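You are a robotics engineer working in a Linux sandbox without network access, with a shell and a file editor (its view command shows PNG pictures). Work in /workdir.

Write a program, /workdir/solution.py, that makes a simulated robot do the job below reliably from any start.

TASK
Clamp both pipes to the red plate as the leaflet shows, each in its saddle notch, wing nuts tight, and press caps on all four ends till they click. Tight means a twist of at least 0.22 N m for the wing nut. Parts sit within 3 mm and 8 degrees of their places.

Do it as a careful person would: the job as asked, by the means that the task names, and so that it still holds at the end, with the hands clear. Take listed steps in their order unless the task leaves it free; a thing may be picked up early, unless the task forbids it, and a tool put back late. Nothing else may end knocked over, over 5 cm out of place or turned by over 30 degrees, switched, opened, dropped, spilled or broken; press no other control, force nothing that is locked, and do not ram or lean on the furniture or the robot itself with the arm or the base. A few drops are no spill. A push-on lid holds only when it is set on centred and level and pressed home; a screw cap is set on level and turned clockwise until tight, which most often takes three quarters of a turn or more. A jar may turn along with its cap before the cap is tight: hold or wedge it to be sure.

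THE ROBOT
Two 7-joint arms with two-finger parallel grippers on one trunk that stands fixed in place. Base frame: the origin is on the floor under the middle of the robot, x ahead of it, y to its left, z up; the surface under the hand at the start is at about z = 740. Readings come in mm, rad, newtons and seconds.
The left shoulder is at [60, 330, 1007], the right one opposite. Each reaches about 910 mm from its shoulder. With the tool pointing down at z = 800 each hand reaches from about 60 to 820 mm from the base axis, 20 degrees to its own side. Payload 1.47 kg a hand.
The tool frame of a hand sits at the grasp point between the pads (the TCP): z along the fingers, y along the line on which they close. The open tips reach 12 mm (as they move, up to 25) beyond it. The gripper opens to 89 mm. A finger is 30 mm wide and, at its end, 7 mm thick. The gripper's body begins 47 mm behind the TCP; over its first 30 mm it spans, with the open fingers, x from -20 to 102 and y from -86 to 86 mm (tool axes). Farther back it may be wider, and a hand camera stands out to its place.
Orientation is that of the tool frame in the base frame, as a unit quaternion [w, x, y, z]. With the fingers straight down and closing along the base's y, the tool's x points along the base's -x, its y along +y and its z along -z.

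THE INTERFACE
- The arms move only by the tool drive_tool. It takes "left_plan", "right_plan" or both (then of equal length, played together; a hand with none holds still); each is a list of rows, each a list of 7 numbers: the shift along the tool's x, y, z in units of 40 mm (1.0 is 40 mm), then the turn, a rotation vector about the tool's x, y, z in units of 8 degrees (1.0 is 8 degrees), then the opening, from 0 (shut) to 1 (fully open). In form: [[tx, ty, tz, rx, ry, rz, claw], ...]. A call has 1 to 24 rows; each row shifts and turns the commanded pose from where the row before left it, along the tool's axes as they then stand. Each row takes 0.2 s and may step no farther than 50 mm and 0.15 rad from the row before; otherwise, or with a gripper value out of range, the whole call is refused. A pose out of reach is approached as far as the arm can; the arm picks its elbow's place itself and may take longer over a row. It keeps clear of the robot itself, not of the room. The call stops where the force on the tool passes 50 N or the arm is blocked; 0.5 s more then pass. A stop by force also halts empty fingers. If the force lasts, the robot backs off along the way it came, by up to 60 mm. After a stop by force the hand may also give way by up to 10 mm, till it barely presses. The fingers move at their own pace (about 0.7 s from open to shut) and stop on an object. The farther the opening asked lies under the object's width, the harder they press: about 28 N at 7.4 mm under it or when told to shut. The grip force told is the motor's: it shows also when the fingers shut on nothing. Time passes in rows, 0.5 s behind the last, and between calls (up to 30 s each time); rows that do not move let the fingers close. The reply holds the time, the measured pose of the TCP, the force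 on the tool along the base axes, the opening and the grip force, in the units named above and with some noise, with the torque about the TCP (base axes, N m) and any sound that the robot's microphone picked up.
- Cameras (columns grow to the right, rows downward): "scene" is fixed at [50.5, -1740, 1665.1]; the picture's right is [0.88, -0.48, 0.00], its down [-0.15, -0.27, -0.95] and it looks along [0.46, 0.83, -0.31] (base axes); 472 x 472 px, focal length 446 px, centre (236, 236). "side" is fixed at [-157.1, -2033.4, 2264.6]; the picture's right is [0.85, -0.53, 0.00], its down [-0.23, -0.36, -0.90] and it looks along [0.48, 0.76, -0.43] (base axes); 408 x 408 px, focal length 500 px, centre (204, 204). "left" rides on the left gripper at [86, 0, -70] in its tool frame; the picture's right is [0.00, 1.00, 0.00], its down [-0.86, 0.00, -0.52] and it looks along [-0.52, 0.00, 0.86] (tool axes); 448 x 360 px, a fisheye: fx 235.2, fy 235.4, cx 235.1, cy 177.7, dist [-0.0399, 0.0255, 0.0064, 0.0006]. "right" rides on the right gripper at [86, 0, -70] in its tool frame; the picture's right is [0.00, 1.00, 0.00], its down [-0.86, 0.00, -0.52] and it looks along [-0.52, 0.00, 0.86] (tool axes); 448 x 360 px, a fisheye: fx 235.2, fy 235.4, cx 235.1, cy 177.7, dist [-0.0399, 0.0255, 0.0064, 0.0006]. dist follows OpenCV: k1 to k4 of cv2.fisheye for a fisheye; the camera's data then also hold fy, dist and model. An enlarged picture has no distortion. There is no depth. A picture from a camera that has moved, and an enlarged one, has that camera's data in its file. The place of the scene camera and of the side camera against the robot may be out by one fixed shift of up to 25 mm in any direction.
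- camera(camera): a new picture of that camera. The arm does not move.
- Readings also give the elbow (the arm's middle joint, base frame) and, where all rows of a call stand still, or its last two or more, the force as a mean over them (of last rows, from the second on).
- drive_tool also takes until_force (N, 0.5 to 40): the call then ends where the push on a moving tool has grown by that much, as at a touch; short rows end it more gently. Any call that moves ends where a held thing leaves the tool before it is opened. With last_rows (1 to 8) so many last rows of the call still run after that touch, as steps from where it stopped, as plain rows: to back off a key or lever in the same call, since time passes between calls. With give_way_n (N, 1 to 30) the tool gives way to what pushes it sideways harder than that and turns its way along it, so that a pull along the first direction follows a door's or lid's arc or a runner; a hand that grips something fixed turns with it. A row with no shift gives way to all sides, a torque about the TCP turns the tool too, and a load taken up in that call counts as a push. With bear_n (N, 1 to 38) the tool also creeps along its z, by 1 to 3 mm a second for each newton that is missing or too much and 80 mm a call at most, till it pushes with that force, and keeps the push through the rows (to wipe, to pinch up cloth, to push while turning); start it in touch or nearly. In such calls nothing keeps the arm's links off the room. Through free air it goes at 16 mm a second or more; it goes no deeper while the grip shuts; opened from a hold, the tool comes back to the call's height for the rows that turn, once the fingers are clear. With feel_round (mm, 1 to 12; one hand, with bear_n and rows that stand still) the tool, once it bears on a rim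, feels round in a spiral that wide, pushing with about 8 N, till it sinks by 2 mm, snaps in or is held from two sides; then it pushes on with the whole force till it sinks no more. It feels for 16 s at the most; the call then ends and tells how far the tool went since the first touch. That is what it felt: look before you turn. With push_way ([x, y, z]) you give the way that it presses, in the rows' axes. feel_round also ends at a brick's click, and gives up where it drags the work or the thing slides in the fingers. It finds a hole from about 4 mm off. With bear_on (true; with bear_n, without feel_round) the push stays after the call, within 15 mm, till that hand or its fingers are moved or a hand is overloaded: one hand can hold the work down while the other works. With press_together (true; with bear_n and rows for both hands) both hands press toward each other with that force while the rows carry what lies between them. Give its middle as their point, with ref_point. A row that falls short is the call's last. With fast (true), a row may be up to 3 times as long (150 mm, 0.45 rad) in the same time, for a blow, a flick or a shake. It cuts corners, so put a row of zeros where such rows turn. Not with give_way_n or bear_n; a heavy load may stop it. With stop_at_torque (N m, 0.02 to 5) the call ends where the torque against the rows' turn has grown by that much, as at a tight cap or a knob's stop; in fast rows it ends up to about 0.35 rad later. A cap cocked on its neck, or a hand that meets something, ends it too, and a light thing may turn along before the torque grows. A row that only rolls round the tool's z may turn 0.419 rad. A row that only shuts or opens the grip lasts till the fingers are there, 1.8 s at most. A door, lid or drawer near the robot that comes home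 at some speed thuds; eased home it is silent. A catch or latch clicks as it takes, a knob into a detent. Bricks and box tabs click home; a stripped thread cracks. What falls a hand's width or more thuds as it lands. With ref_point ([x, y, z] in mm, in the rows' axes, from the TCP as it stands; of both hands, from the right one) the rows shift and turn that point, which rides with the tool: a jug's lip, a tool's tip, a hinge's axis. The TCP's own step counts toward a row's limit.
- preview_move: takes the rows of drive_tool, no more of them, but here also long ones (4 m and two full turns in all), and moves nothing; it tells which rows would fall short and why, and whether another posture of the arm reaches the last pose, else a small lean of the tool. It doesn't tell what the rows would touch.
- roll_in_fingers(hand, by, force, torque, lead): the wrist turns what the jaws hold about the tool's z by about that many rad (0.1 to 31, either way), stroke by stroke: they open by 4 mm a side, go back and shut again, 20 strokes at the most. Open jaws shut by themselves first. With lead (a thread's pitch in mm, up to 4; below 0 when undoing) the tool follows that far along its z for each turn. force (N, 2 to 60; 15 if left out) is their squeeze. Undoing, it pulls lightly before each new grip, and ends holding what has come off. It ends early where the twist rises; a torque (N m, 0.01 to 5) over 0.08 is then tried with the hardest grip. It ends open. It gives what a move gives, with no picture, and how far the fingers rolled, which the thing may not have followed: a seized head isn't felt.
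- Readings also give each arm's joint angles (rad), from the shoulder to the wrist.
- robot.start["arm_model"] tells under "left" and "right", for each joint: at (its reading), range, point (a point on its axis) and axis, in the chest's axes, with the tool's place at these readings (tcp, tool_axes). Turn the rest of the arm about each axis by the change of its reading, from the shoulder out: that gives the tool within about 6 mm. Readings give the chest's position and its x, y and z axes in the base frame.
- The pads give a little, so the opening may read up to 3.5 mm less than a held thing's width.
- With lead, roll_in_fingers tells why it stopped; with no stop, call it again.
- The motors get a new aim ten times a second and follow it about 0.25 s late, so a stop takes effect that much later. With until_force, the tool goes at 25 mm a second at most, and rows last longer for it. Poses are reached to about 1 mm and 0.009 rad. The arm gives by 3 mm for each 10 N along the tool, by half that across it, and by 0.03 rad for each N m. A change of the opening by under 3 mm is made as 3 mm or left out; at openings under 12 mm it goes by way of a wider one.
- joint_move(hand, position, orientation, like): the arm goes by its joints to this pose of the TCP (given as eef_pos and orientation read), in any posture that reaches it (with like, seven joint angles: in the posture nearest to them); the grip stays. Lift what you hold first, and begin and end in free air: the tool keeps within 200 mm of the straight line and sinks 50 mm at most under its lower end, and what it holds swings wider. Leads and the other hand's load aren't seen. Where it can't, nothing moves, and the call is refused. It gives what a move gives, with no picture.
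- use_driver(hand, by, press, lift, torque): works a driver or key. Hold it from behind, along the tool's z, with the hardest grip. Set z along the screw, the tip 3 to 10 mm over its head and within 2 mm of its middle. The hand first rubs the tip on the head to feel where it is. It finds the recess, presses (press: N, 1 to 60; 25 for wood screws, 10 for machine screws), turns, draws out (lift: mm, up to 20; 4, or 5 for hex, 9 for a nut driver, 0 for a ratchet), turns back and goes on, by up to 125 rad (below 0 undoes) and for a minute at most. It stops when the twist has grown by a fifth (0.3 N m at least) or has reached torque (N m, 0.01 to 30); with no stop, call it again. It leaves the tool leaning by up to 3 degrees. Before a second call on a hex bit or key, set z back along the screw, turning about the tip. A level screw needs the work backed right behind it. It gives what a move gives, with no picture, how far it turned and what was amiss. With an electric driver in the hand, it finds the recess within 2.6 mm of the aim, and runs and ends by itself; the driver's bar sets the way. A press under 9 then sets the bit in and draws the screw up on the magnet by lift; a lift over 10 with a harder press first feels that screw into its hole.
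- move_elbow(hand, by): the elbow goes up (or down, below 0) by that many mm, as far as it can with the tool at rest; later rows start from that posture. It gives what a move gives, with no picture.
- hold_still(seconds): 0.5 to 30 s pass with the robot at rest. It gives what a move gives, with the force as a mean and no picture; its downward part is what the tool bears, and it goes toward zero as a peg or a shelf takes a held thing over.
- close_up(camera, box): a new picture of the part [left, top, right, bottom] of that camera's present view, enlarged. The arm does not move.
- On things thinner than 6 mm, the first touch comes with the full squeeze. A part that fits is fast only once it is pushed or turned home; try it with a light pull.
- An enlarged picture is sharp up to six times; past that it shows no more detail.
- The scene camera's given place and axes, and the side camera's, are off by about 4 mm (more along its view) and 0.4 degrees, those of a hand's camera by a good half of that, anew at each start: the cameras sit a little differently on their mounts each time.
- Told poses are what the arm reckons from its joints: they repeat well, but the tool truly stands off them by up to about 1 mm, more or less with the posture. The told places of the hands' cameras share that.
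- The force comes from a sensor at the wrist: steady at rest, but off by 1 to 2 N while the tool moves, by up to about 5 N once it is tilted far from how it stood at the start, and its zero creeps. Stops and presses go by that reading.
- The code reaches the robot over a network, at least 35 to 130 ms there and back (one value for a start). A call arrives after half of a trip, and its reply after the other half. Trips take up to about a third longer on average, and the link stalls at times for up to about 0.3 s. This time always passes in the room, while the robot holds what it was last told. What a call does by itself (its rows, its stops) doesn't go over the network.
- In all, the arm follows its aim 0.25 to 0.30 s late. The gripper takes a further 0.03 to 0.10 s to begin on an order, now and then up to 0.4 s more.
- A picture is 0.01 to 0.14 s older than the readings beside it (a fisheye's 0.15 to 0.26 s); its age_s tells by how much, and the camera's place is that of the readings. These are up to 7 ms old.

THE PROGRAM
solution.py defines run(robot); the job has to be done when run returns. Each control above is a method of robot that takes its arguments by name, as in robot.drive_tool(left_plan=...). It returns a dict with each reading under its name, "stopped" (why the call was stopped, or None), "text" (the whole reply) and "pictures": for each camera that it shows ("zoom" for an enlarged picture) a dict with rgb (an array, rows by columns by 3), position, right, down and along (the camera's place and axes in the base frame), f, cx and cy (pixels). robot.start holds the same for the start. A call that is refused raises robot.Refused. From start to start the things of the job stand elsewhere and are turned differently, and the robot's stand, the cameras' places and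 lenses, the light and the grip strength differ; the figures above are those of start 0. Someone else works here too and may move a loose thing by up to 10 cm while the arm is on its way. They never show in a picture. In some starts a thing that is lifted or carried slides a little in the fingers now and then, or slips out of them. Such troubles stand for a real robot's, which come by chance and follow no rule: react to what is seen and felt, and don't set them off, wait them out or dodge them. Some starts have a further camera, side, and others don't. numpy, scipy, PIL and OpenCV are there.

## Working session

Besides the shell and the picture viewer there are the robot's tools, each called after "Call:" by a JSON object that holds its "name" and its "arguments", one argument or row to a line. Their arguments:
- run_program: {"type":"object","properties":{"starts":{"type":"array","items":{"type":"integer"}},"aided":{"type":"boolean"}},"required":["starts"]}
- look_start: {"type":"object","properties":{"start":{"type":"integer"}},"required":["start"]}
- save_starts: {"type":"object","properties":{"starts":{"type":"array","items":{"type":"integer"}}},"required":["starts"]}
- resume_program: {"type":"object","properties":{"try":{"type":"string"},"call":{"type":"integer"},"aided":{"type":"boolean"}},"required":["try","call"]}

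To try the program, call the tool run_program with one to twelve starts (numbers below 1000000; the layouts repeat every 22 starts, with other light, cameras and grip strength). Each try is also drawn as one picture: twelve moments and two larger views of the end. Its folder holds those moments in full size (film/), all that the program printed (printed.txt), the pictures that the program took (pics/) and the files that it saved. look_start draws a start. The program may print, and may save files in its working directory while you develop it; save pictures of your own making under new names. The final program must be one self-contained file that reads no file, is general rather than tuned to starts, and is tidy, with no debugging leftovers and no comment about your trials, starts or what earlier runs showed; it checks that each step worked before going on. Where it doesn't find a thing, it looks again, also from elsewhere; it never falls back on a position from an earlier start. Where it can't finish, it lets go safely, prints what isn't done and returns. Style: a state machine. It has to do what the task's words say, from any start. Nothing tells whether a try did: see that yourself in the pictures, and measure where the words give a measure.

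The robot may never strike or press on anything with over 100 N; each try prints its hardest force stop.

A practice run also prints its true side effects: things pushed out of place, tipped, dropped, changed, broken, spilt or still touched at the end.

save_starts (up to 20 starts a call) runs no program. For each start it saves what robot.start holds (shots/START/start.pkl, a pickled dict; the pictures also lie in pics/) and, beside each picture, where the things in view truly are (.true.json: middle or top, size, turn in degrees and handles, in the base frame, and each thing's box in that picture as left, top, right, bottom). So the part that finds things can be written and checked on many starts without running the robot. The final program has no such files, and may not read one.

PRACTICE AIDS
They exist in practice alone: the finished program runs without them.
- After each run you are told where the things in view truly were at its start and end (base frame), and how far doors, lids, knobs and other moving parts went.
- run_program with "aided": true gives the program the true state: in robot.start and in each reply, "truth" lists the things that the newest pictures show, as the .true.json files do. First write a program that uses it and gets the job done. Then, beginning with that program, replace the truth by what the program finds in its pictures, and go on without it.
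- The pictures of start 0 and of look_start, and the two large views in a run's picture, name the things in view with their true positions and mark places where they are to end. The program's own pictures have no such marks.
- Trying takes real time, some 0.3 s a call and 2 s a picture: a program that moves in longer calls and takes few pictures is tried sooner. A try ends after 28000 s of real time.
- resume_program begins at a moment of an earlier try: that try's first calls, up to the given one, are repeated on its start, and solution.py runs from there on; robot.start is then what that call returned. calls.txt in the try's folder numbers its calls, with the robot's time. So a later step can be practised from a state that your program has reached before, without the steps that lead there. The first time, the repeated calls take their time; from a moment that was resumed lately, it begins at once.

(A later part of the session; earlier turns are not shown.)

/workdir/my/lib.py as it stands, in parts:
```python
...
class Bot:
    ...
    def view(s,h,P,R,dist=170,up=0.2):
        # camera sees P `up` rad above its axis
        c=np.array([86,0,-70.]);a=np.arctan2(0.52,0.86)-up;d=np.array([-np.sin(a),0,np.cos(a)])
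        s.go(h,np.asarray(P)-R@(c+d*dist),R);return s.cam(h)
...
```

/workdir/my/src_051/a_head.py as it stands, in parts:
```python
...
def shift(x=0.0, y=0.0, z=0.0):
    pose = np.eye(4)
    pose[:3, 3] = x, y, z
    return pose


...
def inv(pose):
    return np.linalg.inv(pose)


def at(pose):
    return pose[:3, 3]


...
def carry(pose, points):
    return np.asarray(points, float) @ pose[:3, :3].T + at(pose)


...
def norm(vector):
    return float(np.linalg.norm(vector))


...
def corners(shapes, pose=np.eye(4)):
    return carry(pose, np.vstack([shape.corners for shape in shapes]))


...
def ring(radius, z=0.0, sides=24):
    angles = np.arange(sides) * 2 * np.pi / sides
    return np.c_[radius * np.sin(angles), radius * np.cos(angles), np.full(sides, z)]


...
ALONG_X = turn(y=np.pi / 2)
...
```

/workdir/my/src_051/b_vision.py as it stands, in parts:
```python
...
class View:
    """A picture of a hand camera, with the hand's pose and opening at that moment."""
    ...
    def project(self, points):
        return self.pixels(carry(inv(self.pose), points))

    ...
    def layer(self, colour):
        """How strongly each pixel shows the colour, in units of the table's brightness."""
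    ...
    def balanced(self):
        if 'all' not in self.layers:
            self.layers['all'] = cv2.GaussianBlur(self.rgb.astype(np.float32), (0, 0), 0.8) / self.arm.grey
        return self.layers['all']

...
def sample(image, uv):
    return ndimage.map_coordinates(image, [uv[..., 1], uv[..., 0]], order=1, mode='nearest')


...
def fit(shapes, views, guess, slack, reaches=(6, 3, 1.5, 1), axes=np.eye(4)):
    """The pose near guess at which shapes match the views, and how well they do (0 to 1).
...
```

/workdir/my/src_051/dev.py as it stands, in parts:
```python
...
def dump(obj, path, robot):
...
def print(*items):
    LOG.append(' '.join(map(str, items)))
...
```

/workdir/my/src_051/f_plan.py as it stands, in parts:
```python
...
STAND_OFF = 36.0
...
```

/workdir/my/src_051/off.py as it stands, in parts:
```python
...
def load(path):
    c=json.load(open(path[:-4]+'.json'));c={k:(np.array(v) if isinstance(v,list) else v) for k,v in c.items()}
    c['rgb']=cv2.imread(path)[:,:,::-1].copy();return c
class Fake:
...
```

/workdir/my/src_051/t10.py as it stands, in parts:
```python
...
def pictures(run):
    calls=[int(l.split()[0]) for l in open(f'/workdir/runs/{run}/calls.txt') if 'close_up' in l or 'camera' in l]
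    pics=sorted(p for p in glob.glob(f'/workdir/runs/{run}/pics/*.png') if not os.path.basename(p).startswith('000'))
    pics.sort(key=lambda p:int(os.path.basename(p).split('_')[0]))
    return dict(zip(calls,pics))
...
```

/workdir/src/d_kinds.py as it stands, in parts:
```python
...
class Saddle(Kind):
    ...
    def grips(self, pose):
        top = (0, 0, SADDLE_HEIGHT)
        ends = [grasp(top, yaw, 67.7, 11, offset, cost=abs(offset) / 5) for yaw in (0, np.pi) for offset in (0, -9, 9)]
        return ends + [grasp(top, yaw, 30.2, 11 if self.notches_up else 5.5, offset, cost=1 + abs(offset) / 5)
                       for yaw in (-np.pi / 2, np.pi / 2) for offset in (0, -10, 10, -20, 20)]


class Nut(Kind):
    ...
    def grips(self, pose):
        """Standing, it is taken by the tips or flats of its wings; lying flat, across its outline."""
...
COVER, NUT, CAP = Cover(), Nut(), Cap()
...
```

```bash
cd /workdir; cat src/t10.py; echo ------; cat src/off.py; echo ------; cat src/t15.py; echo -----; sed -n 1,200p src/b_vision.py
```

```text
exec(open('off.py').read())
import re
def pictures(run):
    calls=[int(l.split()[0]) for l in open(f'/workdir/runs/{run}/calls.txt') if 'close_up' in l or 'camera' in l]
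    pics=sorted(p for p in glob.glob(f'/workdir/runs/{run}/pics/*.png') if not os.path.basename(p).startswith('000'))
    pics.sort(key=lambda p:int(os.path.basename(p).split('_')[0]))
    return dict(zip(calls,pics))
def triples(run):
    """(call, job, arm, views) for each circle in a pipe search"""
    P=pictures(run); out=[]
    pk=sorted(glob.glob(f'/workdir/runs/{run}/job*.pkl')); nums=[int(p[-8:-4]) for p in pk]
    for p,n,m in zip(pk,nums,nums[1:]+[99999]):
        job,st=restore(p,None)
        if st!='search' or job.sought not in PIPES: continue
        tr=job.traces[job.sought]; near=np.r_[tr[-1][:2],job.bench.table+30]; arm=job.bench.nearest_arm(near)
        zs=[c for c in sorted(P) if n<c<=m]
        zz=[]
        for c in zs:
            if 'zoom' in P[c]: zz.append(c)
            elif zz: break
        for k in range(0,len(zz)-2,3):
            out.append((zz[k],job,arm,near,[View(load(P[c]),arm) for c in zz[k:k+3]]))
    return out
if __name__=='__main__' and len(sys.argv)>1:
    for run in sys.argv[1:]:
        for c,job,arm,near,views in triples(run): print(run,c,job.sought.name,arm.name,[round(v.focal[0]) for v in views],[at(v.pose).round() for v in views])
------
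import glob,json,sys,os
sys.path.insert(0,'/workdir/my')
from mont import mont
for f in sorted(glob.glob('/workdir/src/[a-z]_*.py'))+['/workdir/src/dev.py']: exec(compile(open(f).read(),f,'exec'))
print=builtins.print
def load(path):
    c=json.load(open(path[:-4]+'.json'));c={k:(np.array(v) if isinstance(v,list) else v) for k,v in c.items()}
    c['rgb']=cv2.imread(path)[:,:,::-1].copy();return c
class Fake:
    opening=88.9;mount=MOUNT;grey=np.full(3,110,np.float32);plate=None
    def __init__(s,**k): s.__dict__.update(k)
    @property
    def table(s): return at(s.plate)[2]-PLATE_HEIGHT
------
exec(open('t10.py').read().split("if __name__")[0])
run,a,b=sys.argv[1],int(sys.argv[2]),int(sys.argv[3]); n=int(sys.argv[4]) if len(sys.argv)>4 else 6; w=1500//n
P=pictures(run); ims=[]
for c in sorted(P):
    if a<=c<=b:
        j=json.load(open(P[c][:-4]+'.json'))
        im=cv2.resize(cv2.imread(P[c]),(w,w)); cv2.putText(im,f"{c} {np.round(j['position']).astype(int)}",(3,14),0,0.45,(0,255,255),1); ims.append(im)
while len(ims)%n: ims.append(ims[0]*0)
cv2.imwrite(sys.argv[5] if len(sys.argv)>5 else '/workdir/my/a.png',np.vstack([np.hstack(ims[k:k+n]) for k in range(0,len(ims),n)]))
print(len(ims))
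-----


# ---------------------------------------------------------------- pictures

class View:
    """A picture of a hand camera, with the hand's pose and opening at that moment."""

    def __init__(self, picture, arm):
        self.arm = arm
        self.opening = arm.opening
        self.rgb = np.asarray(picture['rgb'])
        self.size = np.array(self.rgb.shape[1::-1])
        self.focal = np.array([picture['f'], picture.get('fy', picture['f'])])
        self.centre = np.array([picture['cx'] - 0.3, picture['cy'] - 0.4])
        self.bend = picture['dist'] if picture.get('model') == 'fisheye' else None
        u, _, vt = np.linalg.svd(np.c_[picture['right'], picture['down'], picture['along']])
        told = shift(*picture['position'])
        told[:3, :3] = u @ vt
        self.tool = told @ inv(MOUNT)
        self.layers = {}

    @property
    def pose(self):
        return self.tool @ self.arm.mount

    def pixels(self, points):
        """Where points given in the camera's frame show in the picture."""
        off_axis = np.maximum(np.hypot(points[:, 0], points[:, 1]), 1e-9)
        if self.bend is None:
            radius = off_axis / np.maximum(points[:, 2], 1e-3)
        else:
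            angle = np.arctan2(off_axis, points[:, 2])
            radius = angle * np.polyval([*self.bend[::-1], 1], angle ** 2)
        return self.centre + self.focal * points[:, :2] * (radius / off_axis)[:, None]

    def project(self, points):
        return self.pixels(carry(inv(self.pose), points))

    def shows(self, points, margin=3.0):
        """Which points lie in the picture and are not hidden by the gripper, grown by margin."""
        uv = self.project(points)
        seen = ((uv > 3) & (uv < self.size - 4)).all(axis=1)
        eye = at(self.arm.mount)
        rays = carry(inv(self.tool), points) - eye
        rays[rays == 0] = 1e-9
        for low, high in sight_boxes(self.opening):
            a, b = (low - margin - eye) / rays, (high + margin - eye) / rays
            enter, leave = np.minimum(a, b).max(axis=1), np.maximum(a, b).min(axis=1)
            seen &= (enter > leave) | (enter > 1) | (leave < 0)
        return seen

    def behind_plate(self, points):
        """Which points the plate hides."""
        plate = self.arm.plate
        if plate is None:
            return np.zeros(len(points), bool)
        top, underside = (over_plate(plate, along_sight(self, points, at(plate)[2] - depth), 0.7) for depth in (0, 6))
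        return (top | underside) & (points[:, 2] < at(plate)[2] - 7)

    def layer(self, colour):
        """How strongly each pixel shows the colour, in units of the table's brightness."""
        if colour not in self.layers:
            red, green, blue = cv2.split(self.balanced())
            strength = {'red': lambda: np.maximum(red - np.maximum(green, blue), 0),
                        'not red': lambda: -self.layer('red'),
                        'green': lambda: np.maximum(green - np.maximum(red, blue), 0),
                        'yellow': lambda: np.maximum(np.minimum(red, green) - blue, 0),
                        'any': lambda: cv2.merge([red, green, blue]),
                        'steel': lambda: np.minimum(np.minimum(red, green), blue),
                        'light': lambda: np.maximum(np.maximum(red, green), blue),
                        'dark': lambda: -self.layer('light')}
            self.layers[colour] = strength[colour]()
        return self.layers[colour]

    def balanced(self):
        if 'all' not in self.layers:
            self.layers['all'] = cv2.GaussianBlur(self.rgb.astype(np.float32), (0, 0), 0.8) / self.arm.grey
        return self.layers['all']

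    def mask(self, colour):
        """How surely each pixel has the colour, from 0 to 1."""
        light = self.layer('light') + 0.05
        if colour == 'paper':
            return ramp(self.balanced()[..., 0], 0.9, 1.5) * ramp(self.layer('steel') / light, 0.6, 0.75)
        if colour == 'plain':
            return 1 - np.maximum.reduce([self.mask(other) for other in ('red', 'green', 'yellow')])
        low, high = {'red': (0.33, 0.48), 'green': (0.12, 0.25), 'yellow': (0.12, 0.25), 'cap': (0.45, 0.6)}[colour]
        return ramp(self.layer('yellow' if colour == 'cap' else colour) / light, low, high)


def along_sight(view, points, level):
    """Where the view's lines of sight through the points meet the level."""
    eye = at(view.pose)
    return eye + (points - eye) * (level - eye[2]) / (points[..., 2:] - eye[2])


def ramp(values, zero, one):
    return np.clip((values - zero) / (one - zero), 0, 1)


def sample(image, uv):
    return ndimage.map_coordinates(image, [uv[..., 1], uv[..., 0]], order=1, mode='nearest')


def silhouette(view, shape, seen):
    """Points on the shape's outline, in its own frame, and their outward normals in the picture.

    seen is the shape's pose in the camera's frame.
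    """
    covered = np.zeros(view.rgb.shape[:2], np.uint8)
    points, normals = [np.zeros((0, 3))], [np.zeros((0, 2))]
    for number, solid in enumerate(shape.solids + shape.hiders):
        uv = np.clip(view.pixels(carry(seen, solid)), -3000, 3000)
        hull = cv2.convexHull(uv.astype(np.float32), clockwise=False, returnPoints=False)[:, 0]
        cv2.fillConvexPoly(covered, np.round(uv[hull] * 16).astype(np.int32), 1, shift=4)
        for a, b in zip(hull, np.roll(hull, -1)):
            along = uv[b] - uv[a]
            length = norm(along)
            if length > 1 and number < len(shape.solids):
                count = max(1, int(length / 4))
                share = (np.arange(count)[:, None] + 0.5) / count
                points.append(solid[a] * (1 - share) + solid[b] * share)
                normals.append(np.tile([along[1] / length, -along[0] / length], (count, 1)))
    points, normals = np.vstack(points), np.vstack(normals)
    outside = view.pixels(carry(seen, points)) + 2 * normals
    keep = ((outside > 3) & (outside < view.size - 4)).all(axis=1) & (sample(covered, outside) == 0)
    return points[keep], normals[keep]


def find_edges(image, uv, normals, reach):
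    """For each point, where along its normal the image falls (a colour image: changes) most, and by how much."""
    steps = np.arange(-reach - 2, reach + 2.01, 0.5)
    line = uv[:, None] + steps[:, None] * normals[:, None]
    profiles = np.array([sample(channel, line) for channel in cv2.split(image)])
    falls = profiles[..., :-6] - profiles[..., 6:]
    fall = falls[0] if len(falls) == 1 else np.abs(falls).mean(axis=0)
    best = fall[:, 1:-1].argmax(axis=1) + 1
    before, peak, after = (fall[np.arange(len(uv)), best + k] for k in (-1, 0, 1))
    fine = np.clip(0.5 * (before - after) / np.minimum(before - 2 * peak + after, -1e-9), -1, 1)
    return steps[best + 3] + 0.5 * fine, peak


# Points of an outline with their normals, the edges found for them in a picture, and the mm to a pixel there.
Match = namedtuple('Match', 'points normals edges grain clear hidden')


def align(sightings, placing, slack, reaches, within=0.6):
    """Find the parameters x that lay the outlines of shapes on the edges in pictures.

    sightings lists (view, shape), and placing(x) gives each shape's pose in its camera's frame.
    x starts at 0 and is held there within about slack; reaches are the mm searched in each round.
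    Returns x and the share of the visible outline that lies on an edge.
    """
    slack = np.asarray(slack, float)
    x = np.zeros(len(slack))

    def match(reach):
        found = []
        for (view, shape), seen in zip(sightings, placing(x)):
            points, normals = silhouette(view, shape, seen)
            if shape.colour == 'dark':
                keep = points[:, 2] > shape.corners[:, 2].max() - 27
            else:
                keep = view.shows(carry(view.pose @ seen, points), 0.7)
            points, normals = points[keep], normals[keep]
            uv = view.pixels(carry(seen, points))
            grain = carry(seen, points)[:, 2] / view.focal[0]
            span = max(1.5, reach / np.median(grain)) if keep.any() else 1.5
            offsets, contrast = find_edges(view.layer(shape.colour), uv, normals, min(span, 60))
            hidden = view.behind_plate(carry(view.pose @ seen, points))
            found.append(Match(points, normals, uv + offsets[:, None] * normals, grain, (contrast > 0.05) & ~hidden, hidden))
        return found

    def misses(values, found):
        return np.concatenate([((view.pixels(carry(seen, each.points)) - each.edges) * each.normals).sum(axis=1) * each.grain
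                               for (view, _), seen, each in zip(sightings, placing(values), found)])

    for reach in reaches:
        found = match(reach)
        clear = np.concatenate([each.clear for each in found])
        if clear.sum() < 12:
            return x, 0.0
        spread = max(0.25, reach / 4)
        weight = np.sqrt(40 * len(sightings) / clear.sum()) / spread

        def cost(scaled):
            miss = misses(scaled * slack, found)[clear] / spread
            return np.r_[np.sign(miss) * np.sqrt(np.log1p(miss ** 2)) * weight * spread, scaled]

        x = least_squares(cost, x / slack, diff_step=None, max_nfev=12).x * slack
    found = match(2.5 * within)
    whole = Match(*map(np.concatenate, zip(*found)))
    on_edge = whole.clear & (np.abs(misses(x, found)) < np.maximum(within, 1.2 * whole.grain))
    return x, float(np.average(on_edge, weights=1 - 0.75 * whole.hidden)) if len(on_edge) > 12 else 0.0


def fit(shapes, views, guess, slack, reaches=(6, 3, 1.5, 1), axes=np.eye(4)):
    """The pose near guess at which shapes match the views, and how well they do (0 to 1).

    slack is the doubt in its shift and turn along the given axes.
```

```bash
cd /workdir/src; cat > t16.py <<'EOF'
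exec(open('t10.py').read().split("if __name__")[0])
run=sys.argv[1]; calls=[int(c) for c in sys.argv[2:]]
P=pictures(run); ims=[]; n=5; w=300
for c in calls:
    im=cv2.resize(cv2.imread(P[c]),(w,w)); cv2.putText(im,f"{c}",(3,14),0,0.45,(0,0,255),1); ims.append(im)
while len(ims)%n: ims.append(ims[0]*0)
cv2.imwrite('/workdir/my/a.png',np.vstack([np.hstack(ims[k:k+n]) for k in range(0,len(ims),n)]))
EOF
python3 t16.py 051_start255 533 536 618 621 701 704 781 785 789 793 797 801 571 656 738; grep -n "def zoom" -A22 c_arm.py; grep -n "STAND_OFF" *.py | head; grep -n "def grasp" -A14 *.py; ls /workdir/runs | wc -l; ls /workdir/runs/051_start255 | head -20
```

```text
205:    def zoom(self, points, margin=8.0):
206-        """An enlarged picture of the points and so many mm around them."""
207-        seen = carry(inv(self.aim @ self.mount), points)
208-        uv = self.lens.pixels(seen)
209-        half = max(np.ptp(uv, axis=0).max() / 2 + margin * self.lens.focal[0] / norm(seen.mean(axis=0)), 38)
210-        middle = np.clip((uv.min(axis=0) + uv.max(axis=0)) / 2, 0, self.lens.size)
211-        box = np.r_[np.maximum(middle - half, 0), np.minimum(middle + half, self.lens.size)]
212-        return self.noted(self.robot.close_up(camera=self.name, box=[int(v) for v in box])['pictures']['zoom'])
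213-
214-    def noted(self, picture):
215-        """A picture tells the tool's pose finely, so the aim is drawn toward it."""
216-        view = View(picture, self)
217-        self.aim = nudge(self.aim, 0.5 * np.r_[at(view.tool) - at(self.aim), rotvec(view.tool @ inv(self.aim))])
218-        return view
f_plan.py:10:STAND_OFF = 36.0
f_plan.py:63:            back = tool @ shift(z=-STAND_OFF)
f_plan.py:64:            approach = [tool @ shift(z=-STAND_OFF / 2), back, raised(back, 30)] if tool[2, 2] > -0.99 else []
g_job.py:153:            bench.travel(arm, part.pose @ grip.tool @ shift(z=-STAND_OFF), opening=grip.width + slack)
a_head.py:282:def grasp(point, yaw, width, depth, offset=0.0, lean=0.0, cost=0.0):
a_head.py-283-    """A grip from above on a point, with the fingertips that deep below it.
a_head.py-284-
a_head.py-285-    The point lies offset toward the camera from the pads' middle, and a lean lifts the camera.
a_head.py-286-    """
a_head.py-287-    x = offset - 13 * np.sin(lean)
a_head.py-288-    z = tip_reach(width) - (depth - (x + 15 * np.sign(lean)) * np.sin(lean)) / np.cos(lean)
a_head.py-289-    tool = upright(point, yaw) @ turn(y=lean) @ shift(-x, 0, -z)
a_head.py-290-    return Grip(tool, width, cost + abs(lean) / (8 * DEG))
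240
calls.txt
film
film.png
pics
printed.txt
solution.py
```

View /workdir/my/a.png

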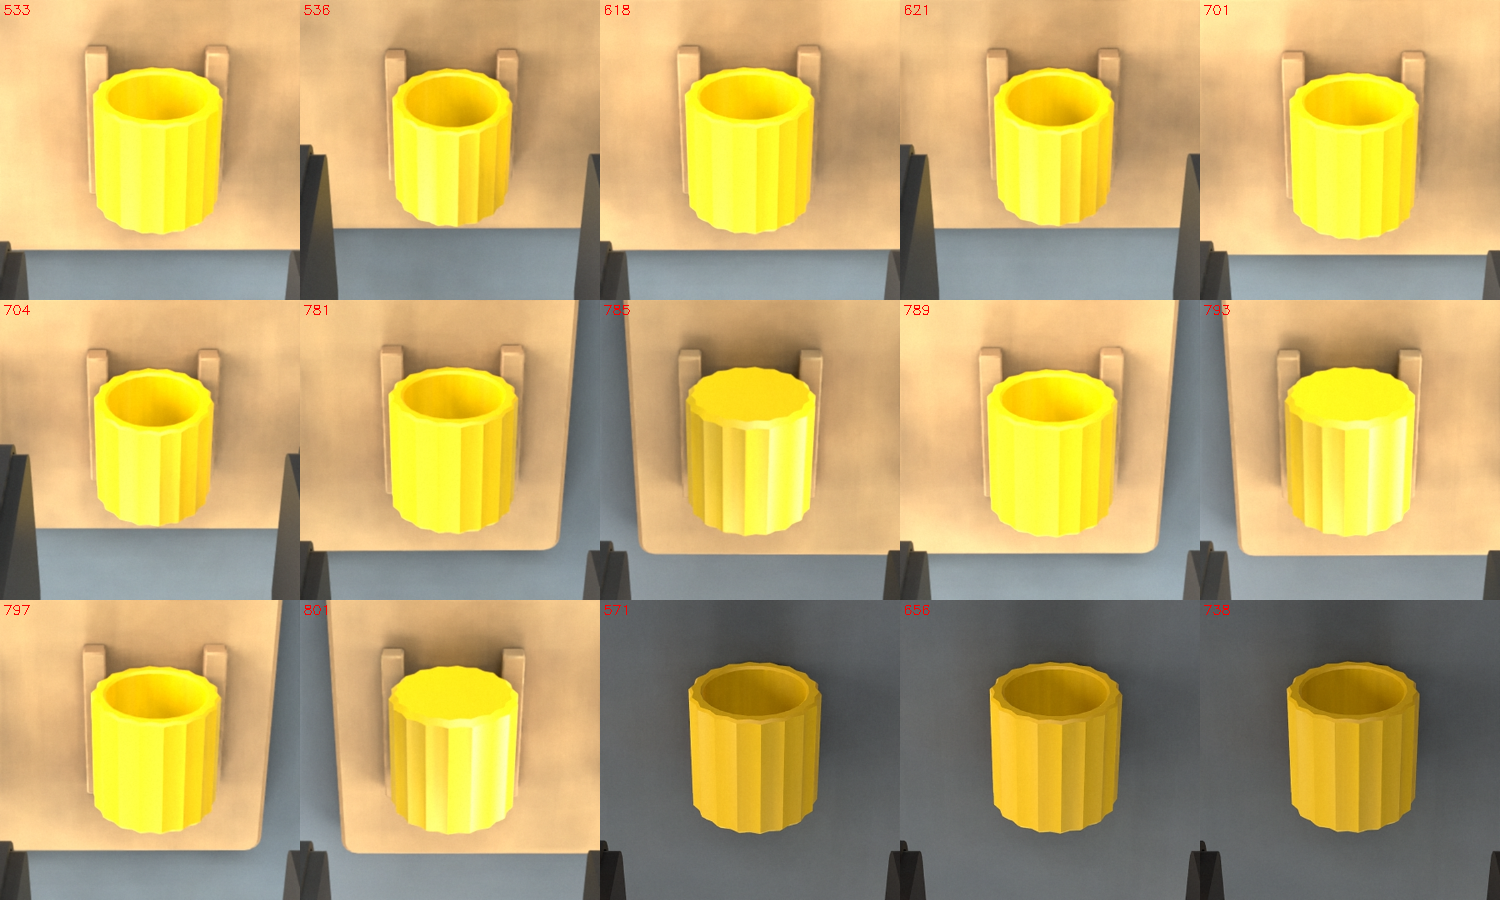

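```bash
cd /workdir/src; sed -n 1,140p c_arm.py | grep -n "grey\|mount" ; grep -n "grey" *.py | grep -v "^t\|^x" ; sed -n 530,540p /workdir/runs/051_start255/calls.txt | cut -c1-200; cat /workdir/runs/051_start255/pics/$(ls /workdir/runs/051_start255/pics | grep zoom.json | head -1); ls -d /workdir/runs/04[3-9]* /workdir/runs/05* | wc -l; nproc
```

```text
16:        self.mount = MOUNT
17:        self.grey = np.full(3, 110, np.float32)
b_vision.py:77:            self.layers['all'] = cv2.GaussianBlur(self.rgb.astype(np.float32), (0, 0), 0.8) / self.arm.grey
c_arm.py:17:        self.grey = np.full(3, 110, np.float32)
e_bench.py:153:            arm.grey = np.float32(np.median(beside_plate, axis=0) / TABLE_TINT)
off.py:10:    opening=88.9;mount=MOUNT;grey=np.full(3,110,np.float32);plate=None
530 852.2 s close_up
531 852.5 s preview_move
532 854.7 s drive_tool
533 854.8 s close_up
534 855.1 s preview_move
535 857.1 s drive_tool
536 857.2 s close_up
537 858.5 s drive_tool
538 860.5 s drive_tool
539 861.8 s drive_tool
540 863.4 s drive_tool
{"position": [536.6, 33.7, 1014.1], "right": [0.9997, 0.024, -0.0009], "down": [0.021, -0.8572, 0.5146], "along": [0.0115, -0.5145, -0.8574], "f": 317.8, "cx": 174.6, "cy": 363.2, "age_s": 0.218}64
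2
```

```bash
cd /workdir/src; cat > t17.py <<'EOF'
exec(open('t10.py').read().split("if __name__")[0])
import pickle
out=[]
runs=sorted(r for r in os.listdir('/workdir/runs') if int(r[:3])>=int(sys.argv[1]) and int(r[:3])<=int(sys.argv[2]))
for run in runs:
    try: P=pictures(run)
    except Exception as e: continue
    names={int(l.split()[0]):l.split()[-1] for l in open(f'/workdir/runs/{run}/calls.txt') if l.split() and l.split()[0].isdigit()}
    for c,p in P.items():
        if 'zoom' not in p or names.get(c-1)!='drive_tool': continue
        j=json.load(open(p[:-4]+'.json'))
        if not (850<j['position'][2]<900): continue
        pic=load(p); rgb=pic['rgb'].astype(float); h,w=rgb.shape[:2]
        mid=np.median(rgb[h*2//5:h*3//5,w*2//5:w*3//5].reshape(-1,3),axis=0)
        if (min(mid[:2])-mid[2])/mid.max()<0.4: continue
        arm=Fake(opening=40.0); view=View(pic,arm)
        best=None
        for grip in CAP.grips(np.eye(4)):
            guess=view.tool@shift(z=STAND_OFF)@inv(grip.tool)
            uv=view.project(corners(CAP.marks,guess))
            if norm((uv.min(0)+uv.max(0))/2-view.size/2)>0.12*view.size[0]: continue
            pose,s=fit(CAP.marks,[view],guess,(3,3,1,1e-6,1e-6,0.1),(4,2,1,1))
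            if best is None or s>best[1]: best=(pose,s)
        if best and best[1]>0.6: out.append((run,c,p,best[0],best[1]))
    print(run,sum(o[0]==run for o in out),flush=True)
pickle.dump(out,open(f'/workdir/my/mouths_{sys.argv[1]}.pkl','wb'))
EOF
(timeout 560 python3 t17.py 30 42 > /tmp/m1.txt 2>&1 &) ; timeout 560 python3 t17.py 43 51 2>&1 | tr '\n' ' '; echo; cat /tmp/m1.txt | tr '\n' ' '
```

```text
043_start219 0 044_start217 0 045_start217 0 046_start200 0 046_start201 0 046_start202 0 046_start203 0 046_start204 0 046_start205 0 046_start206 0 046_start207 0 046_start208 0 046_start209 0 046_start210 0 046_start218 0 047_start205 0 047_start206 0 047_start211 0 047_start212 0 047_start213 0 047_start214 0 047_start215 0 047_start216 0 047_start217 0 047_start219 0 047_start220 0 047_start221 0 048_start221 0 049_start232 4 049_start233 4 049_start234 4 049_start235 4 049_start236 4 049_start237 4 049_start238 4 049_start239 4 049_start240 4 049_start241 4 049_start242 4 049_start243 4 050_start232 4 050_start244 4 050_start245 4 050_start246 4 050_start247 4 050_start248 4 050_start249 4 050_start250 4 050_start251 4 050_start252 4 050_start253 4 050_start254 4 051_start255 32 051_start256 3 051_start257 4 051_start258 4 051_start259 4 051_start260 4 051_start261 4 051_start262 4 051_start263 4 051_start264 4 051_start266 4 051_start276 4 
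030_start19 0 030_start41 0 031_start18 4 031_start20 4 031_start21 4 031_start22 4 031_start31 4 031_start34 4 031_start37 4 031_start38 4 031_start39 4 031_start63 4 032_start107 4 032_start23 0 032_start24 4 032_start25 4 032_start26 4 032_start27 4 032_start28 4 032_start44 4 032_start60 4 032_start61 4 032_start83 4 032_start85 4 033_start12 0 033_start27 0 034_start12 0 034_start27 0 035_start12 0 035_start27 0 036_start12 0 036_start27 0 036_start49 0 037_start115 0 037_start27 0 037_start49 0 037_start71 0 037_start93 0 038_start49 0 039_start49 0 040_start200 4 040_start201 4 040_start202 4 040_start203 4 040_start204 4 040_start205 4 040_start206 4 040_start207 4 040_start208 4 040_start209 4 040_start23 4 040_start85 4 041_start210 0 041_start211 8 
```

```bash
cd /workdir/src; sleep 45; tail -15 /tmp/m1.txt | tr '\n' ' '; ls -la ../my/mouths*; cat > t18.py <<'EOF'
exec(open('t10.py').read().split("if __name__")[0])
import pickle
data=sum((pickle.load(open(f,'rb')) for f in sorted(glob.glob('/workdir/my/mouths_*.pkl'))),[])
rows=[]
for run,c,p,pose,s in data:
    arm=Fake(opening=40.0); view=View(load(p),arm)
    end=np.sign((at(view.pose)-at(pose))@pose[:3,0])
    def ringv(im,r): return sample(im,view.project(carry(pose@ALONG_X,ring(r,10*end,36))))
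    B=view.balanced()
    m=[np.median(np.abs(np.log((ringv(im,6.5)+1e-3)/(ringv(im,8.9)+1e-3)))) for im in (view.layer('light'),B[...,0],B[...,1])]
    rows.append((m[2],m[0],m[1],run,c,p,np.median(ringv(B[...,0],8.9))*110,np.median(ringv(B[...,1],8.9))*110,np.median(ringv(B[...,2],8.9))*110))
rows.sort()
for r in rows:
    if r[0]<0.15 or r[1]<0.08: print('green %.3f light %.3f red %.3f'%r[:3],r[3],r[4],'rim %.0f %.0f %.0f'%r[6:])
print(len(rows))
pickle.dump(rows,open('/workdir/my/rows.pkl','wb'))
EOF
python3 t18.py
```

```text
041_start217 0 041_start218 0 041_start219 0 042_start220 4 042_start221 4 042_start222 4 042_start223 5 042_start224 4 042_start225 4 042_start226 4 042_start227 4 042_start228 4 042_start229 4 042_start230 4 042_start231 4 -rw-r--r-- 1 agent agent 49699 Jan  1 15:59 ../my/mouths_30.pkl
-rw-r--r-- 1 agent agent 39227 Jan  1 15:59 ../my/mouths_43.pkl
green 0.001 light 0.001 red 0.001 051_start255 817 rim 255 255 36
green 0.001 light 0.001 red 0.001 051_start255 865 rim 255 255 37
green 0.002 light 0.001 red 0.001 051_start255 841 rim 255 254 36
green 0.007 light 0.002 red 0.002 051_start255 785 rim 255 223 28
green 0.007 light 0.001 red 0.001 051_start255 857 rim 254 250 33
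green 0.007 light 0.001 red 0.001 051_start255 809 rim 255 246 32
green 0.008 light 0.001 red 0.001 051_start255 833 rim 254 247 32
green 0.008 light 0.001 red 0.001 051_start255 801 rim 255 239 31
green 0.009 light 0.002 red 0.002 051_start255 825 rim 254 244 32
green 0.010 light 0.001 red 0.001 051_start255 793 rim 255 251 33
green 0.011 light 0.002 red 0.002 051_start255 849 rim 255 247 32
green 0.013 light 0.011 red 0.011 041_start211 684 rim 159 126 12
green 0.015 light 0.017 red 0.017 042_start223 769 rim 148 122 27
green 0.015 light 0.002 red 0.002 041_start214 761 rim 254 222 51
green 0.016 light 0.013 red 0.013 041_start211 681 rim 147 117 14
green 0.018 light 0.015 red 0.015 042_start223 772 rim 136 112 21
green 0.020 light 0.014 red 0.014 041_start214 921 rim 184 145 17
green 0.034 light 0.032 red 0.032 041_start211 863 rim 95 78 9
green 0.035 light 0.027 red 0.027 041_start214 873 rim 176 138 15
green 0.041 light 0.033 red 0.033 041_start214 818 rim 182 142 18
green 0.059 light 0.050 red 0.050 041_start214 843 rim 141 109 12
green 0.069 light 0.058 red 0.058 041_start214 846 rim 131 102 9
green 0.121 light 0.121 red 0.121 041_start214 901 rim 132 101 10
green 0.125 light 0.121 red 0.121 041_start214 898 rim 125 97 9
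green 0.126 light 0.113 red 0.113 040_start201 661 rim 204 152 14
green 0.133 light 0.120 red 0.120 049_start234 675 rim 230 183 22
green 0.135 light 0.118 red 0.118 032_start28 656 rim 223 177 18
green 0.138 light 0.128 red 0.128 032_start25 769 rim 208 163 14
green 0.139 light 0.128 red 0.128 050_start244 760 rim 216 177 27
green 0.141 light 0.130 red 0.130 032_start25 724 rim 208 163 13
green 0.142 light 0.123 red 0.123 051_start256 683 rim 223 179 24
green 0.142 light 0.127 red 0.127 032_start25 803 rim 210 164 14
green 0.142 light 0.134 red 0.134 031_start18 573 rim 194 143 9
green 0.143 light 0.129 red 0.129 042_start227 707 rim 206 162 17
green 0.144 light 0.001 red 0.001 051_start255 533 rim 255 254 32
green 0.145 light 0.126 red 0.126 041_start212 839 rim 207 160 17
green 0.145 light 0.125 red 0.125 032_start28 613 rim 227 179 18
green 0.145 light 0.142 red 0.142 042_start221 620 rim 186 156 17
green 0.145 light 0.133 red 0.133 050_start253 653 rim 231 175 14
green 0.145 light 0.127 red 0.127 051_start256 632 rim 207 166 19
green 0.146 light 0.135 red 0.135 050_start253 605 rim 219 167 13
green 0.146 light 0.133 red 0.133 041_start215 761 rim 197 152 15
green 0.146 light 0.135 red 0.135 032_start25 680 rim 195 153 13
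green 0.147 light 0.136 red 0.136 050_start249 688 rim 205 156 12
green 0.148 light 0.128 red 0.128 032_start28 689 rim 230 184 21
green 0.148 light 0.133 red 0.133 032_start28 569 rim 221 175 18
green 0.148 light 0.136 red 0.136 051_start256 577 rim 219 176 21
green 0.148 light 0.136 red 0.136 031_start31 566 rim 204 161 12
green 0.149 light 0.112 red 0.112 031_start21 589 rim 127 105 10
green 0.149 light 0.139 red 0.139 050_start249 732 rim 220 167 14
green 0.150 light 0.115 red 0.115 040_start204 652 rim 238 182 16
green 0.150 light 0.139 red 0.139 050_start249 644 rim 228 174 15
green 0.162 light 0.002 red 0.002 051_start255 805 rim 254 254 33
green 0.164 light 0.002 red 0.003 051_start255 789 rim 255 254 33
green 0.169 light 0.002 red 0.002 051_start255 701 rim 254 254 32
green 0.173 light 0.004 red 0.004 051_start255 797 rim 254 250 30
green 0.176 light 0.002 red 0.002 051_start255 837 rim 254 254 32
green 0.178 light 0.002 red 0.002 051_start255 618 rim 255 254 30
green 0.178 light 0.002 red 0.002 051_start255 829 rim 255 254 32
green 0.179 light 0.002 red 0.002 051_start255 861 rim 254 254 32
green 0.182 light 0.002 red 0.002 051_start255 813 rim 254 254 32
green 0.184 light 0.079 red 0.079 051_start255 869 rim 254 228 26
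green 0.184 light 0.005 red 0.005 051_start255 853 rim 254 247 30
green 0.184 light 0.030 red 0.030 051_start255 821 rim 254 241 28
green 0.188 light 0.028 red 0.028 051_start255 781 rim 254 241 29
green 0.189 light 0.013 red 0.013 051_start255 845 rim 254 245 28
green 0.202 light 0.003 red 0.003 051_start255 704 rim 254 254 24
green 0.204 light 0.009 red 0.009 051_start255 536 rim 254 243 22
green 0.231 light 0.006 red 0.006 051_start255 621 rim 254 252 22
388
```

```bash
cd /workdir/src; cat > t19.py <<'EOF'
exec(open('t10.py').read().split("if __name__")[0])
import pickle
data=sum((pickle.load(open(f,'rb')) for f in sorted(glob.glob('/workdir/my/mouths_*.pkl'))),[])
rows=[]
for run,c,p,pose,s in data:
    arm=Fake(opening=40.0); pic=load(p); res=[]
    for gain in (1,1.15,1.3,1.6):
        q=dict(pic); q['rgb']=np.clip(pic['rgb']*gain,0,255).astype(np.uint8)
        view=View(q,arm)
        end=np.sign((at(view.pose)-at(pose))@pose[:3,0])
        def ringv(im,r): return sample(im,view.project(carry(pose@ALONG_X,ring(r,10*end,36))))
        B=view.balanced()
        res.append([np.median(np.abs(np.log((ringv(B[...,k],6.5)+e)/(ringv(B[...,k],8.9)+e)))) for k,e in ((1,1e-3),(2,0.3))])
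    rows.append((res[0][0],np.array(res),run,c,p))
rows.sort(key=lambda r:r[0])
for r in rows[:40]: print(r[2],r[3],np.round(r[1].T.ravel(),3))
op=np.array([r[1] for r in rows if r[0]>0.1]); print('open  min',op.min(0).T.round(3),'p5',np.percentile(op,5,axis=0).T.round(3))
ims=[];n=6;w=250
for r in rows[11:29]:
    im=cv2.resize(cv2.imread(r[4]),(w,w)); cv2.putText(im,f"{r[2]} {r[3]} {r[0]:.3f}",(3,14),0,0.45,(0,0,255),1); ims.append(im)
cv2.imwrite('/workdir/my/a.png',np.vstack([np.hstack(ims[k:k+n]) for k in range(0,len(ims),n)]))
EOF
python3 t19.py
```

```text
051_start255 817 [0.   0.   0.   0.   0.03 0.03 0.03 0.04]
051_start255 865 [0.   0.   0.   0.   0.03 0.03 0.03 0.03]
051_start255 841 [0.   0.   0.   0.   0.03 0.03 0.03 0.03]
051_start255 785 [0.01 0.   0.   0.   0.03 0.03 0.04 0.04]
051_start255 857 [0.01 0.   0.   0.   0.03 0.03 0.03 0.04]
051_start255 809 [0.01 0.   0.   0.   0.03 0.03 0.03 0.03]
051_start255 833 [0.01 0.   0.   0.   0.02 0.02 0.03 0.03]
051_start255 801 [0.01 0.   0.   0.   0.03 0.03 0.03 0.03]
051_start255 825 [0.01 0.   0.   0.   0.03 0.03 0.03 0.03]
051_start255 793 [0.01 0.   0.   0.   0.03 0.03 0.04 0.04]
051_start255 849 [0.01 0.   0.   0.   0.03 0.04 0.04 0.04]
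041_start211 684 [0.01 0.01 0.01 0.01 0.03 0.03 0.03 0.03]
042_start223 769 [0.01 0.01 0.01 0.01 0.02 0.03 0.03 0.03]
041_start214 761 [0.01 0.01 0.   0.   0.05 0.05 0.05 0.05]
041_start211 681 [0.02 0.02 0.02 0.02 0.03 0.04 0.04 0.05]
042_start223 772 [0.02 0.02 0.02 0.02 0.02 0.03 0.03 0.03]
041_start214 921 [0.02 0.02 0.02 0.02 0.07 0.08 0.08 0.09]
041_start211 863 [0.03 0.04 0.04 0.03 0.05 0.06 0.06 0.07]
041_start214 873 [0.04 0.04 0.03 0.03 0.09 0.1  0.11 0.12]
041_start214 818 [0.04 0.04 0.04 0.04 0.15 0.17 0.19 0.21]
041_start214 843 [0.06 0.06 0.06 0.06 0.07 0.08 0.09 0.1 ]
041_start214 846 [0.07 0.07 0.07 0.07 0.06 0.07 0.08 0.09]
041_start214 901 [0.12 0.12 0.12 0.12 0.08 0.09 0.1  0.11]
041_start214 898 [0.12 0.13 0.12 0.12 0.1  0.12 0.14 0.15]
040_start201 661 [0.13 0.12 0.12 0.12 0.32 0.35 0.39 0.47]
049_start234 675 [0.13 0.13 0.13 0.01 0.47 0.52 0.58 0.67]
032_start28 656 [0.14 0.14 0.13 0.03 0.41 0.45 0.5  0.59]
032_start25 769 [0.14 0.14 0.14 0.12 0.31 0.34 0.38 0.45]
050_start244 760 [0.14 0.14 0.14 0.03 0.53 0.59 0.64 0.74]
032_start25 724 [0.14 0.14 0.14 0.12 0.31 0.34 0.38 0.45]
051_start256 683 [0.14 0.14 0.14 0.02 0.46 0.51 0.56 0.64]
032_start25 803 [0.14 0.14 0.14 0.11 0.33 0.36 0.4  0.47]
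031_start18 573 [0.14 0.14 0.14 0.14 0.2  0.22 0.25 0.3 ]
042_start227 707 [0.14 0.14 0.14 0.12 0.4  0.44 0.49 0.58]
051_start255 533 [0.14 0.01 0.   0.   0.6  0.66 0.72 0.83]
041_start212 839 [0.14 0.14 0.14 0.13 0.36 0.4  0.44 0.52]
032_start28 613 [0.14 0.14 0.15 0.02 0.41 0.45 0.5  0.59]
042_start221 620 [0.14 0.15 0.15 0.14 0.36 0.4  0.45 0.51]
050_start253 653 [0.14 0.14 0.14 0.06 0.34 0.37 0.41 0.49]
051_start256 632 [0.14 0.15 0.14 0.11 0.37 0.41 0.45 0.53]
open  min [[0.12 0.01 0.   0.  ]
 [0.08 0.09 0.1  0.11]] p5 [[0.15 0.13 0.12 0.  ]
 [0.24 0.26 0.3  0.35]]
```

View /workdir/my/a.png

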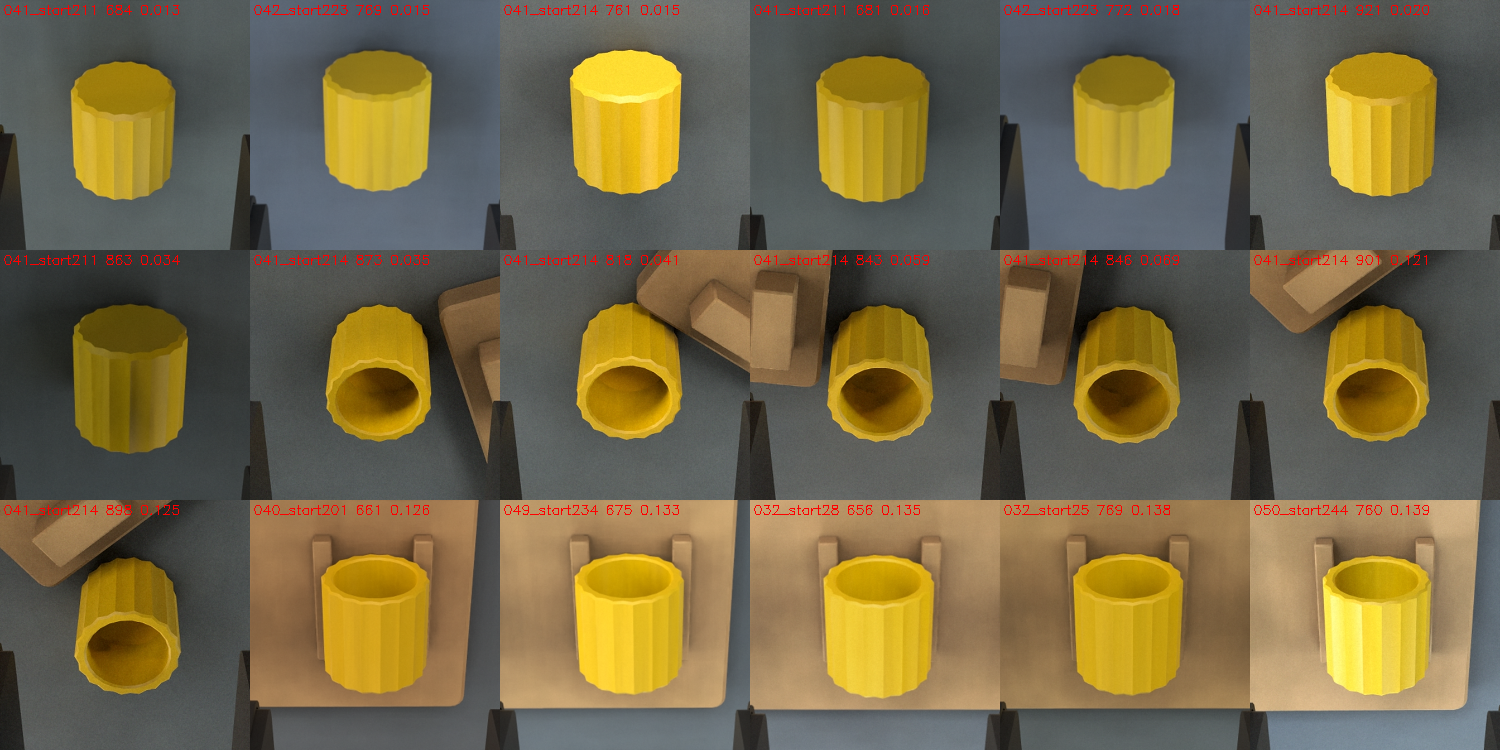

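```bash
cd /workdir/src; cat > t19.py <<'EOF'
exec(open('t10.py').read().split("if __name__")[0])
import pickle
data=sum((pickle.load(open(f,'rb')) for f in sorted(glob.glob('/workdir/my/mouths_*.pkl'))),[])
closed={('051_start255',c) for c in range(785,866,8)}|{('041_start211',684),('041_start211',681),('041_start211',863),('042_start223',769),('042_start223',772),('041_start214',761),('041_start214',921)}
stand={('041_start214',c) for c in (873,818,843,846,901,898)}
R={}
for run,c,p,pose,s in data:
    pic=load(p); res=[]
    for gain,grey in ((0.6,70),(1,70),(1,110),(1,160),(1.3,140),(1.6,180)):
        q=dict(pic); q['rgb']=np.clip(pic['rgb']*float(gain),0,255).astype(np.uint8)
        view=View(q,Fake(opening=40.0,grey=np.full(3,grey,np.float32)))
        end=np.sign((at(view.pose)-at(pose))@pose[:3,0])
        inner,rim=(np.log([sample(ch,view.project(carry(pose@ALONG_X,ring(r,10*end,36))))+0.3 for ch in cv2.split(view.balanced())]) for r in (6.5,8.9))
        res.append(np.median(np.abs(inner-rim).sum(axis=0)))
    R.setdefault('closed' if (run,c) in closed else 'stand' if (run,c) in stand else 'open',[]).append(res)
for k,v in R.items(): print(k,len(v),'min',np.min(v,0).round(3),'max',np.max(v,0).round(3))
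EOF
python3 t19.py; cat /workdir/runs/041_start214/printed.txt | head -40; grep -n "def find" -A40 e_bench.py
```

```text
open 364 min [0.45 0.57 0.47 0.38 0.45 0.33] max [1.13 1.38 1.16 1.   1.14 0.91]
closed 18 min [0.03 0.03 0.03 0.02 0.02 0.02] max [0.09 0.12 0.1  0.08 0.1  0.09]
stand 6 min [0.14 0.18 0.14 0.12 0.14 0.12] max [0.46 0.54 0.47 0.4  0.47 0.47]
DROP lower saddle righ | DROP outer pipe left a | DROP cover plate right | DROP cap right at [ 41 | DROP cap right at [ 39 STOP 959 end steps left 0 skipped 0
11:def find_plate(view):
12-    """A rough pose of the plate from the red patch in the view; its size tells its height."""
13-    level = 766.0
14-    for _ in range(2):
15-        plan = Plan(view, level, (350, -350), (850, 350), 2.0)
16-        patch = plan.largest(plan.mask('red') > 0.5)[:, :2].astype(np.float32)
17-        if len(patch) < 5000:
18-            return None
19-        middle, sides, angle = cv2.minAreaRect(patch)
20-        scale = 270.2 / max(sides)
21-        eye = at(view.pose)
22-        centre = eye + (np.r_[middle, level] - eye) * scale
23-        level = centre[2]
24-    if abs(min(sides) * scale - 177) > 10:
25-        return None
26-    return shift(*centre) @ turn(z=(angle * DEG + np.pi / 4) % (np.pi / 2) - np.pi / 4)
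27-
28-
29:def find_leaflet(view):
30-    """The pose of the middle of the leaflet's foot, from the white margin along it."""
31-    margin = [Shape('paper', [block((0, 15), (-212, 212), (0,))])]
32-    score, foot = recognise(view, 'paper', carry(view.arm.plate, (150, 0, 0)), np.array([110, 250]), margin,
33-                            shift(z=view.arm.table), np.arange(-16, 17, 2) * DEG, 3.0)
34-    return foot if score > 0.15 else None
35-
36-
37-def calibrate(arm, plate, height):
38-    """Measure the plate and the camera's true seat on the hand, from pictures of the plate and the fingers."""
39-    views = []
40-    for twist in (130, 45, -45, -130):
41-        point = carry(plate, (-20, 0, height))
42-        arm.move(arm.within_reach(upright(point, arm.easy_yaw(point) + arm.side * twist * DEG)))
43-        views.append(arm.zoom(corners(PLATE, plate)))
44-    plate, _ = fit(PLATE, views[:1], plate, (10, 10, 10, 1e-6, 1e-6, 0.05), (12, 6, 3))
45-    arm.move(upright(carry(plate, (-60, arm.side * 330, 175)), np.pi))
46-    sightings = list(itertools.product(views, PLATE))
47-    for opening in (60, 25):
48-        arm.grip(opening)
49-        arm.rest()
50-        fingers = finger_shape(arm.opening)
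51-        sightings.append((arm.zoom(carry(arm.aim, fingers.corners[fingers.corners[:, 2] > -5]), 12), fingers))
52-
53-    def unpack(x):
54-        return MOUNT @ shift(*x[:3]) @ turn(*x[3:6]), nudge(plate, np.r_[x[6:9], 0, 0, x[9]])
55-
56-    def placing(x):
57-        mount, pose = unpack(x)
58-        return [inv(mount) if shape.colour == 'dark' else inv(view.tool @ mount) @ pose for view, shape in sightings]
59-
60-    x, support = align(sightings, placing, (4, 4, 6, 0.01, 0.01, 0.01, 10, 10, 10, 0.03), (8, 5, 3, 2, 1.2, 1))
61-    if support < 0.45:
62-        raise Trouble('the pictures of the plate and the fingers do not agree')
63-    arm.mount, arm.plate = unpack(x)
64-
65-
66-def off_sight(view, point, others):
67-    """How near the line of sight through the point passes to the nearest of the others."""
68-    eye = at(view.pose)
69-    return np.linalg.norm(np.cross(others - eye, (point - eye) / norm(point - eye)), axis=1).min()
--
258:    def find(self, arm, kind, near, guesses):
259-        """A part that lies anyhow near the point, or None. The guesses are poses to be tried first."""
260-        known = self.lookalike_edges(kind.shapes[0].colour)
261-
262-        def rough_poses():
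263-            yield from guesses
264-            yield from kind.seek(self.circle(arm, near, kind.radius + 115), near, known, close=False)
265-
266-        for guess in itertools.islice(distinct(rough_poses(), lambda a, b: norm(kind.middle(a) - kind.middle(b)) < 20), 3):
267-            middle = kind.middle(guess)
268-            views = self.circle(arm, middle, kind.radius + 25)
269-            poses = distinct([guess] + kind.seek(views, middle, known, close=True),
270-                             lambda a, b: gap(a, b)[0] < 8 and gap(a, b)[1] < 25 * DEG)
271-            fits = [kind.measure(views, pose) for pose in itertools.islice(poses, 8)]
272-            dev_note('fits', *[f'{support:.2f}' for _, support in fits])
273-            for pose, support in sorted(fits, key=lambda entry: -entry[1])[:1]:
274-                part = Part(kind, pose, view=views[1])
275-                if support > 0.45 and self.believable(part, views):
276-                    return part
277-        return None
278-
279-    def believable(self, part, views):
280-        """Whether each of the part's marks shows well in some view, and it is neither a known part nor a drawing."""
281-        others = [other.middle for other in self.loose + self.mounted if other.kind not in PIPES]
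282-        return (all(norm(other - part.middle) > 6 for other in others)
283-                and cKDTree(self.leaflet).query(part.middle)[0] > 12
284-                and any(part.kind.right_colour(view, part.pose) for view in views)
285-                and all(max(agreement([mark], view, part.pose, 1) for view in views) > 0.5 for mark in part.kind.marks))
286-
287-    def lookalike_edges(self, colour):
288-        """Points on the known things that show edges in that colour."""
289-        points = [self.leaflet, self.rack] + [carry(self.plate, PLATE_EDGES)] * (colour == 'any')
290-        return np.vstack(points + [wireframe(shape.moved(part.pose).solids) for part in self.loose + self.mounted
291-                                   for shape in part.kind.shapes if colour in ('any', shape.colour)])
292-
293-    def survey(self, turn_number):
294-        """Look the whole table over; each turn does so from other places."""
295-        x, y = at(self.plate)[:2] + ((0, 0), (-40, 50), (30, -50))[turn_number % 3]
296-        for arm in sorted(self.arms, key=lambda arm: arm.parked):
297-            for ahead, aside in ((140, 130), (-40, 110), (-40, 370), (140, 370)):
298-                self.overlook(arm, (x + ahead, y + arm.side * aside), 335)
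```

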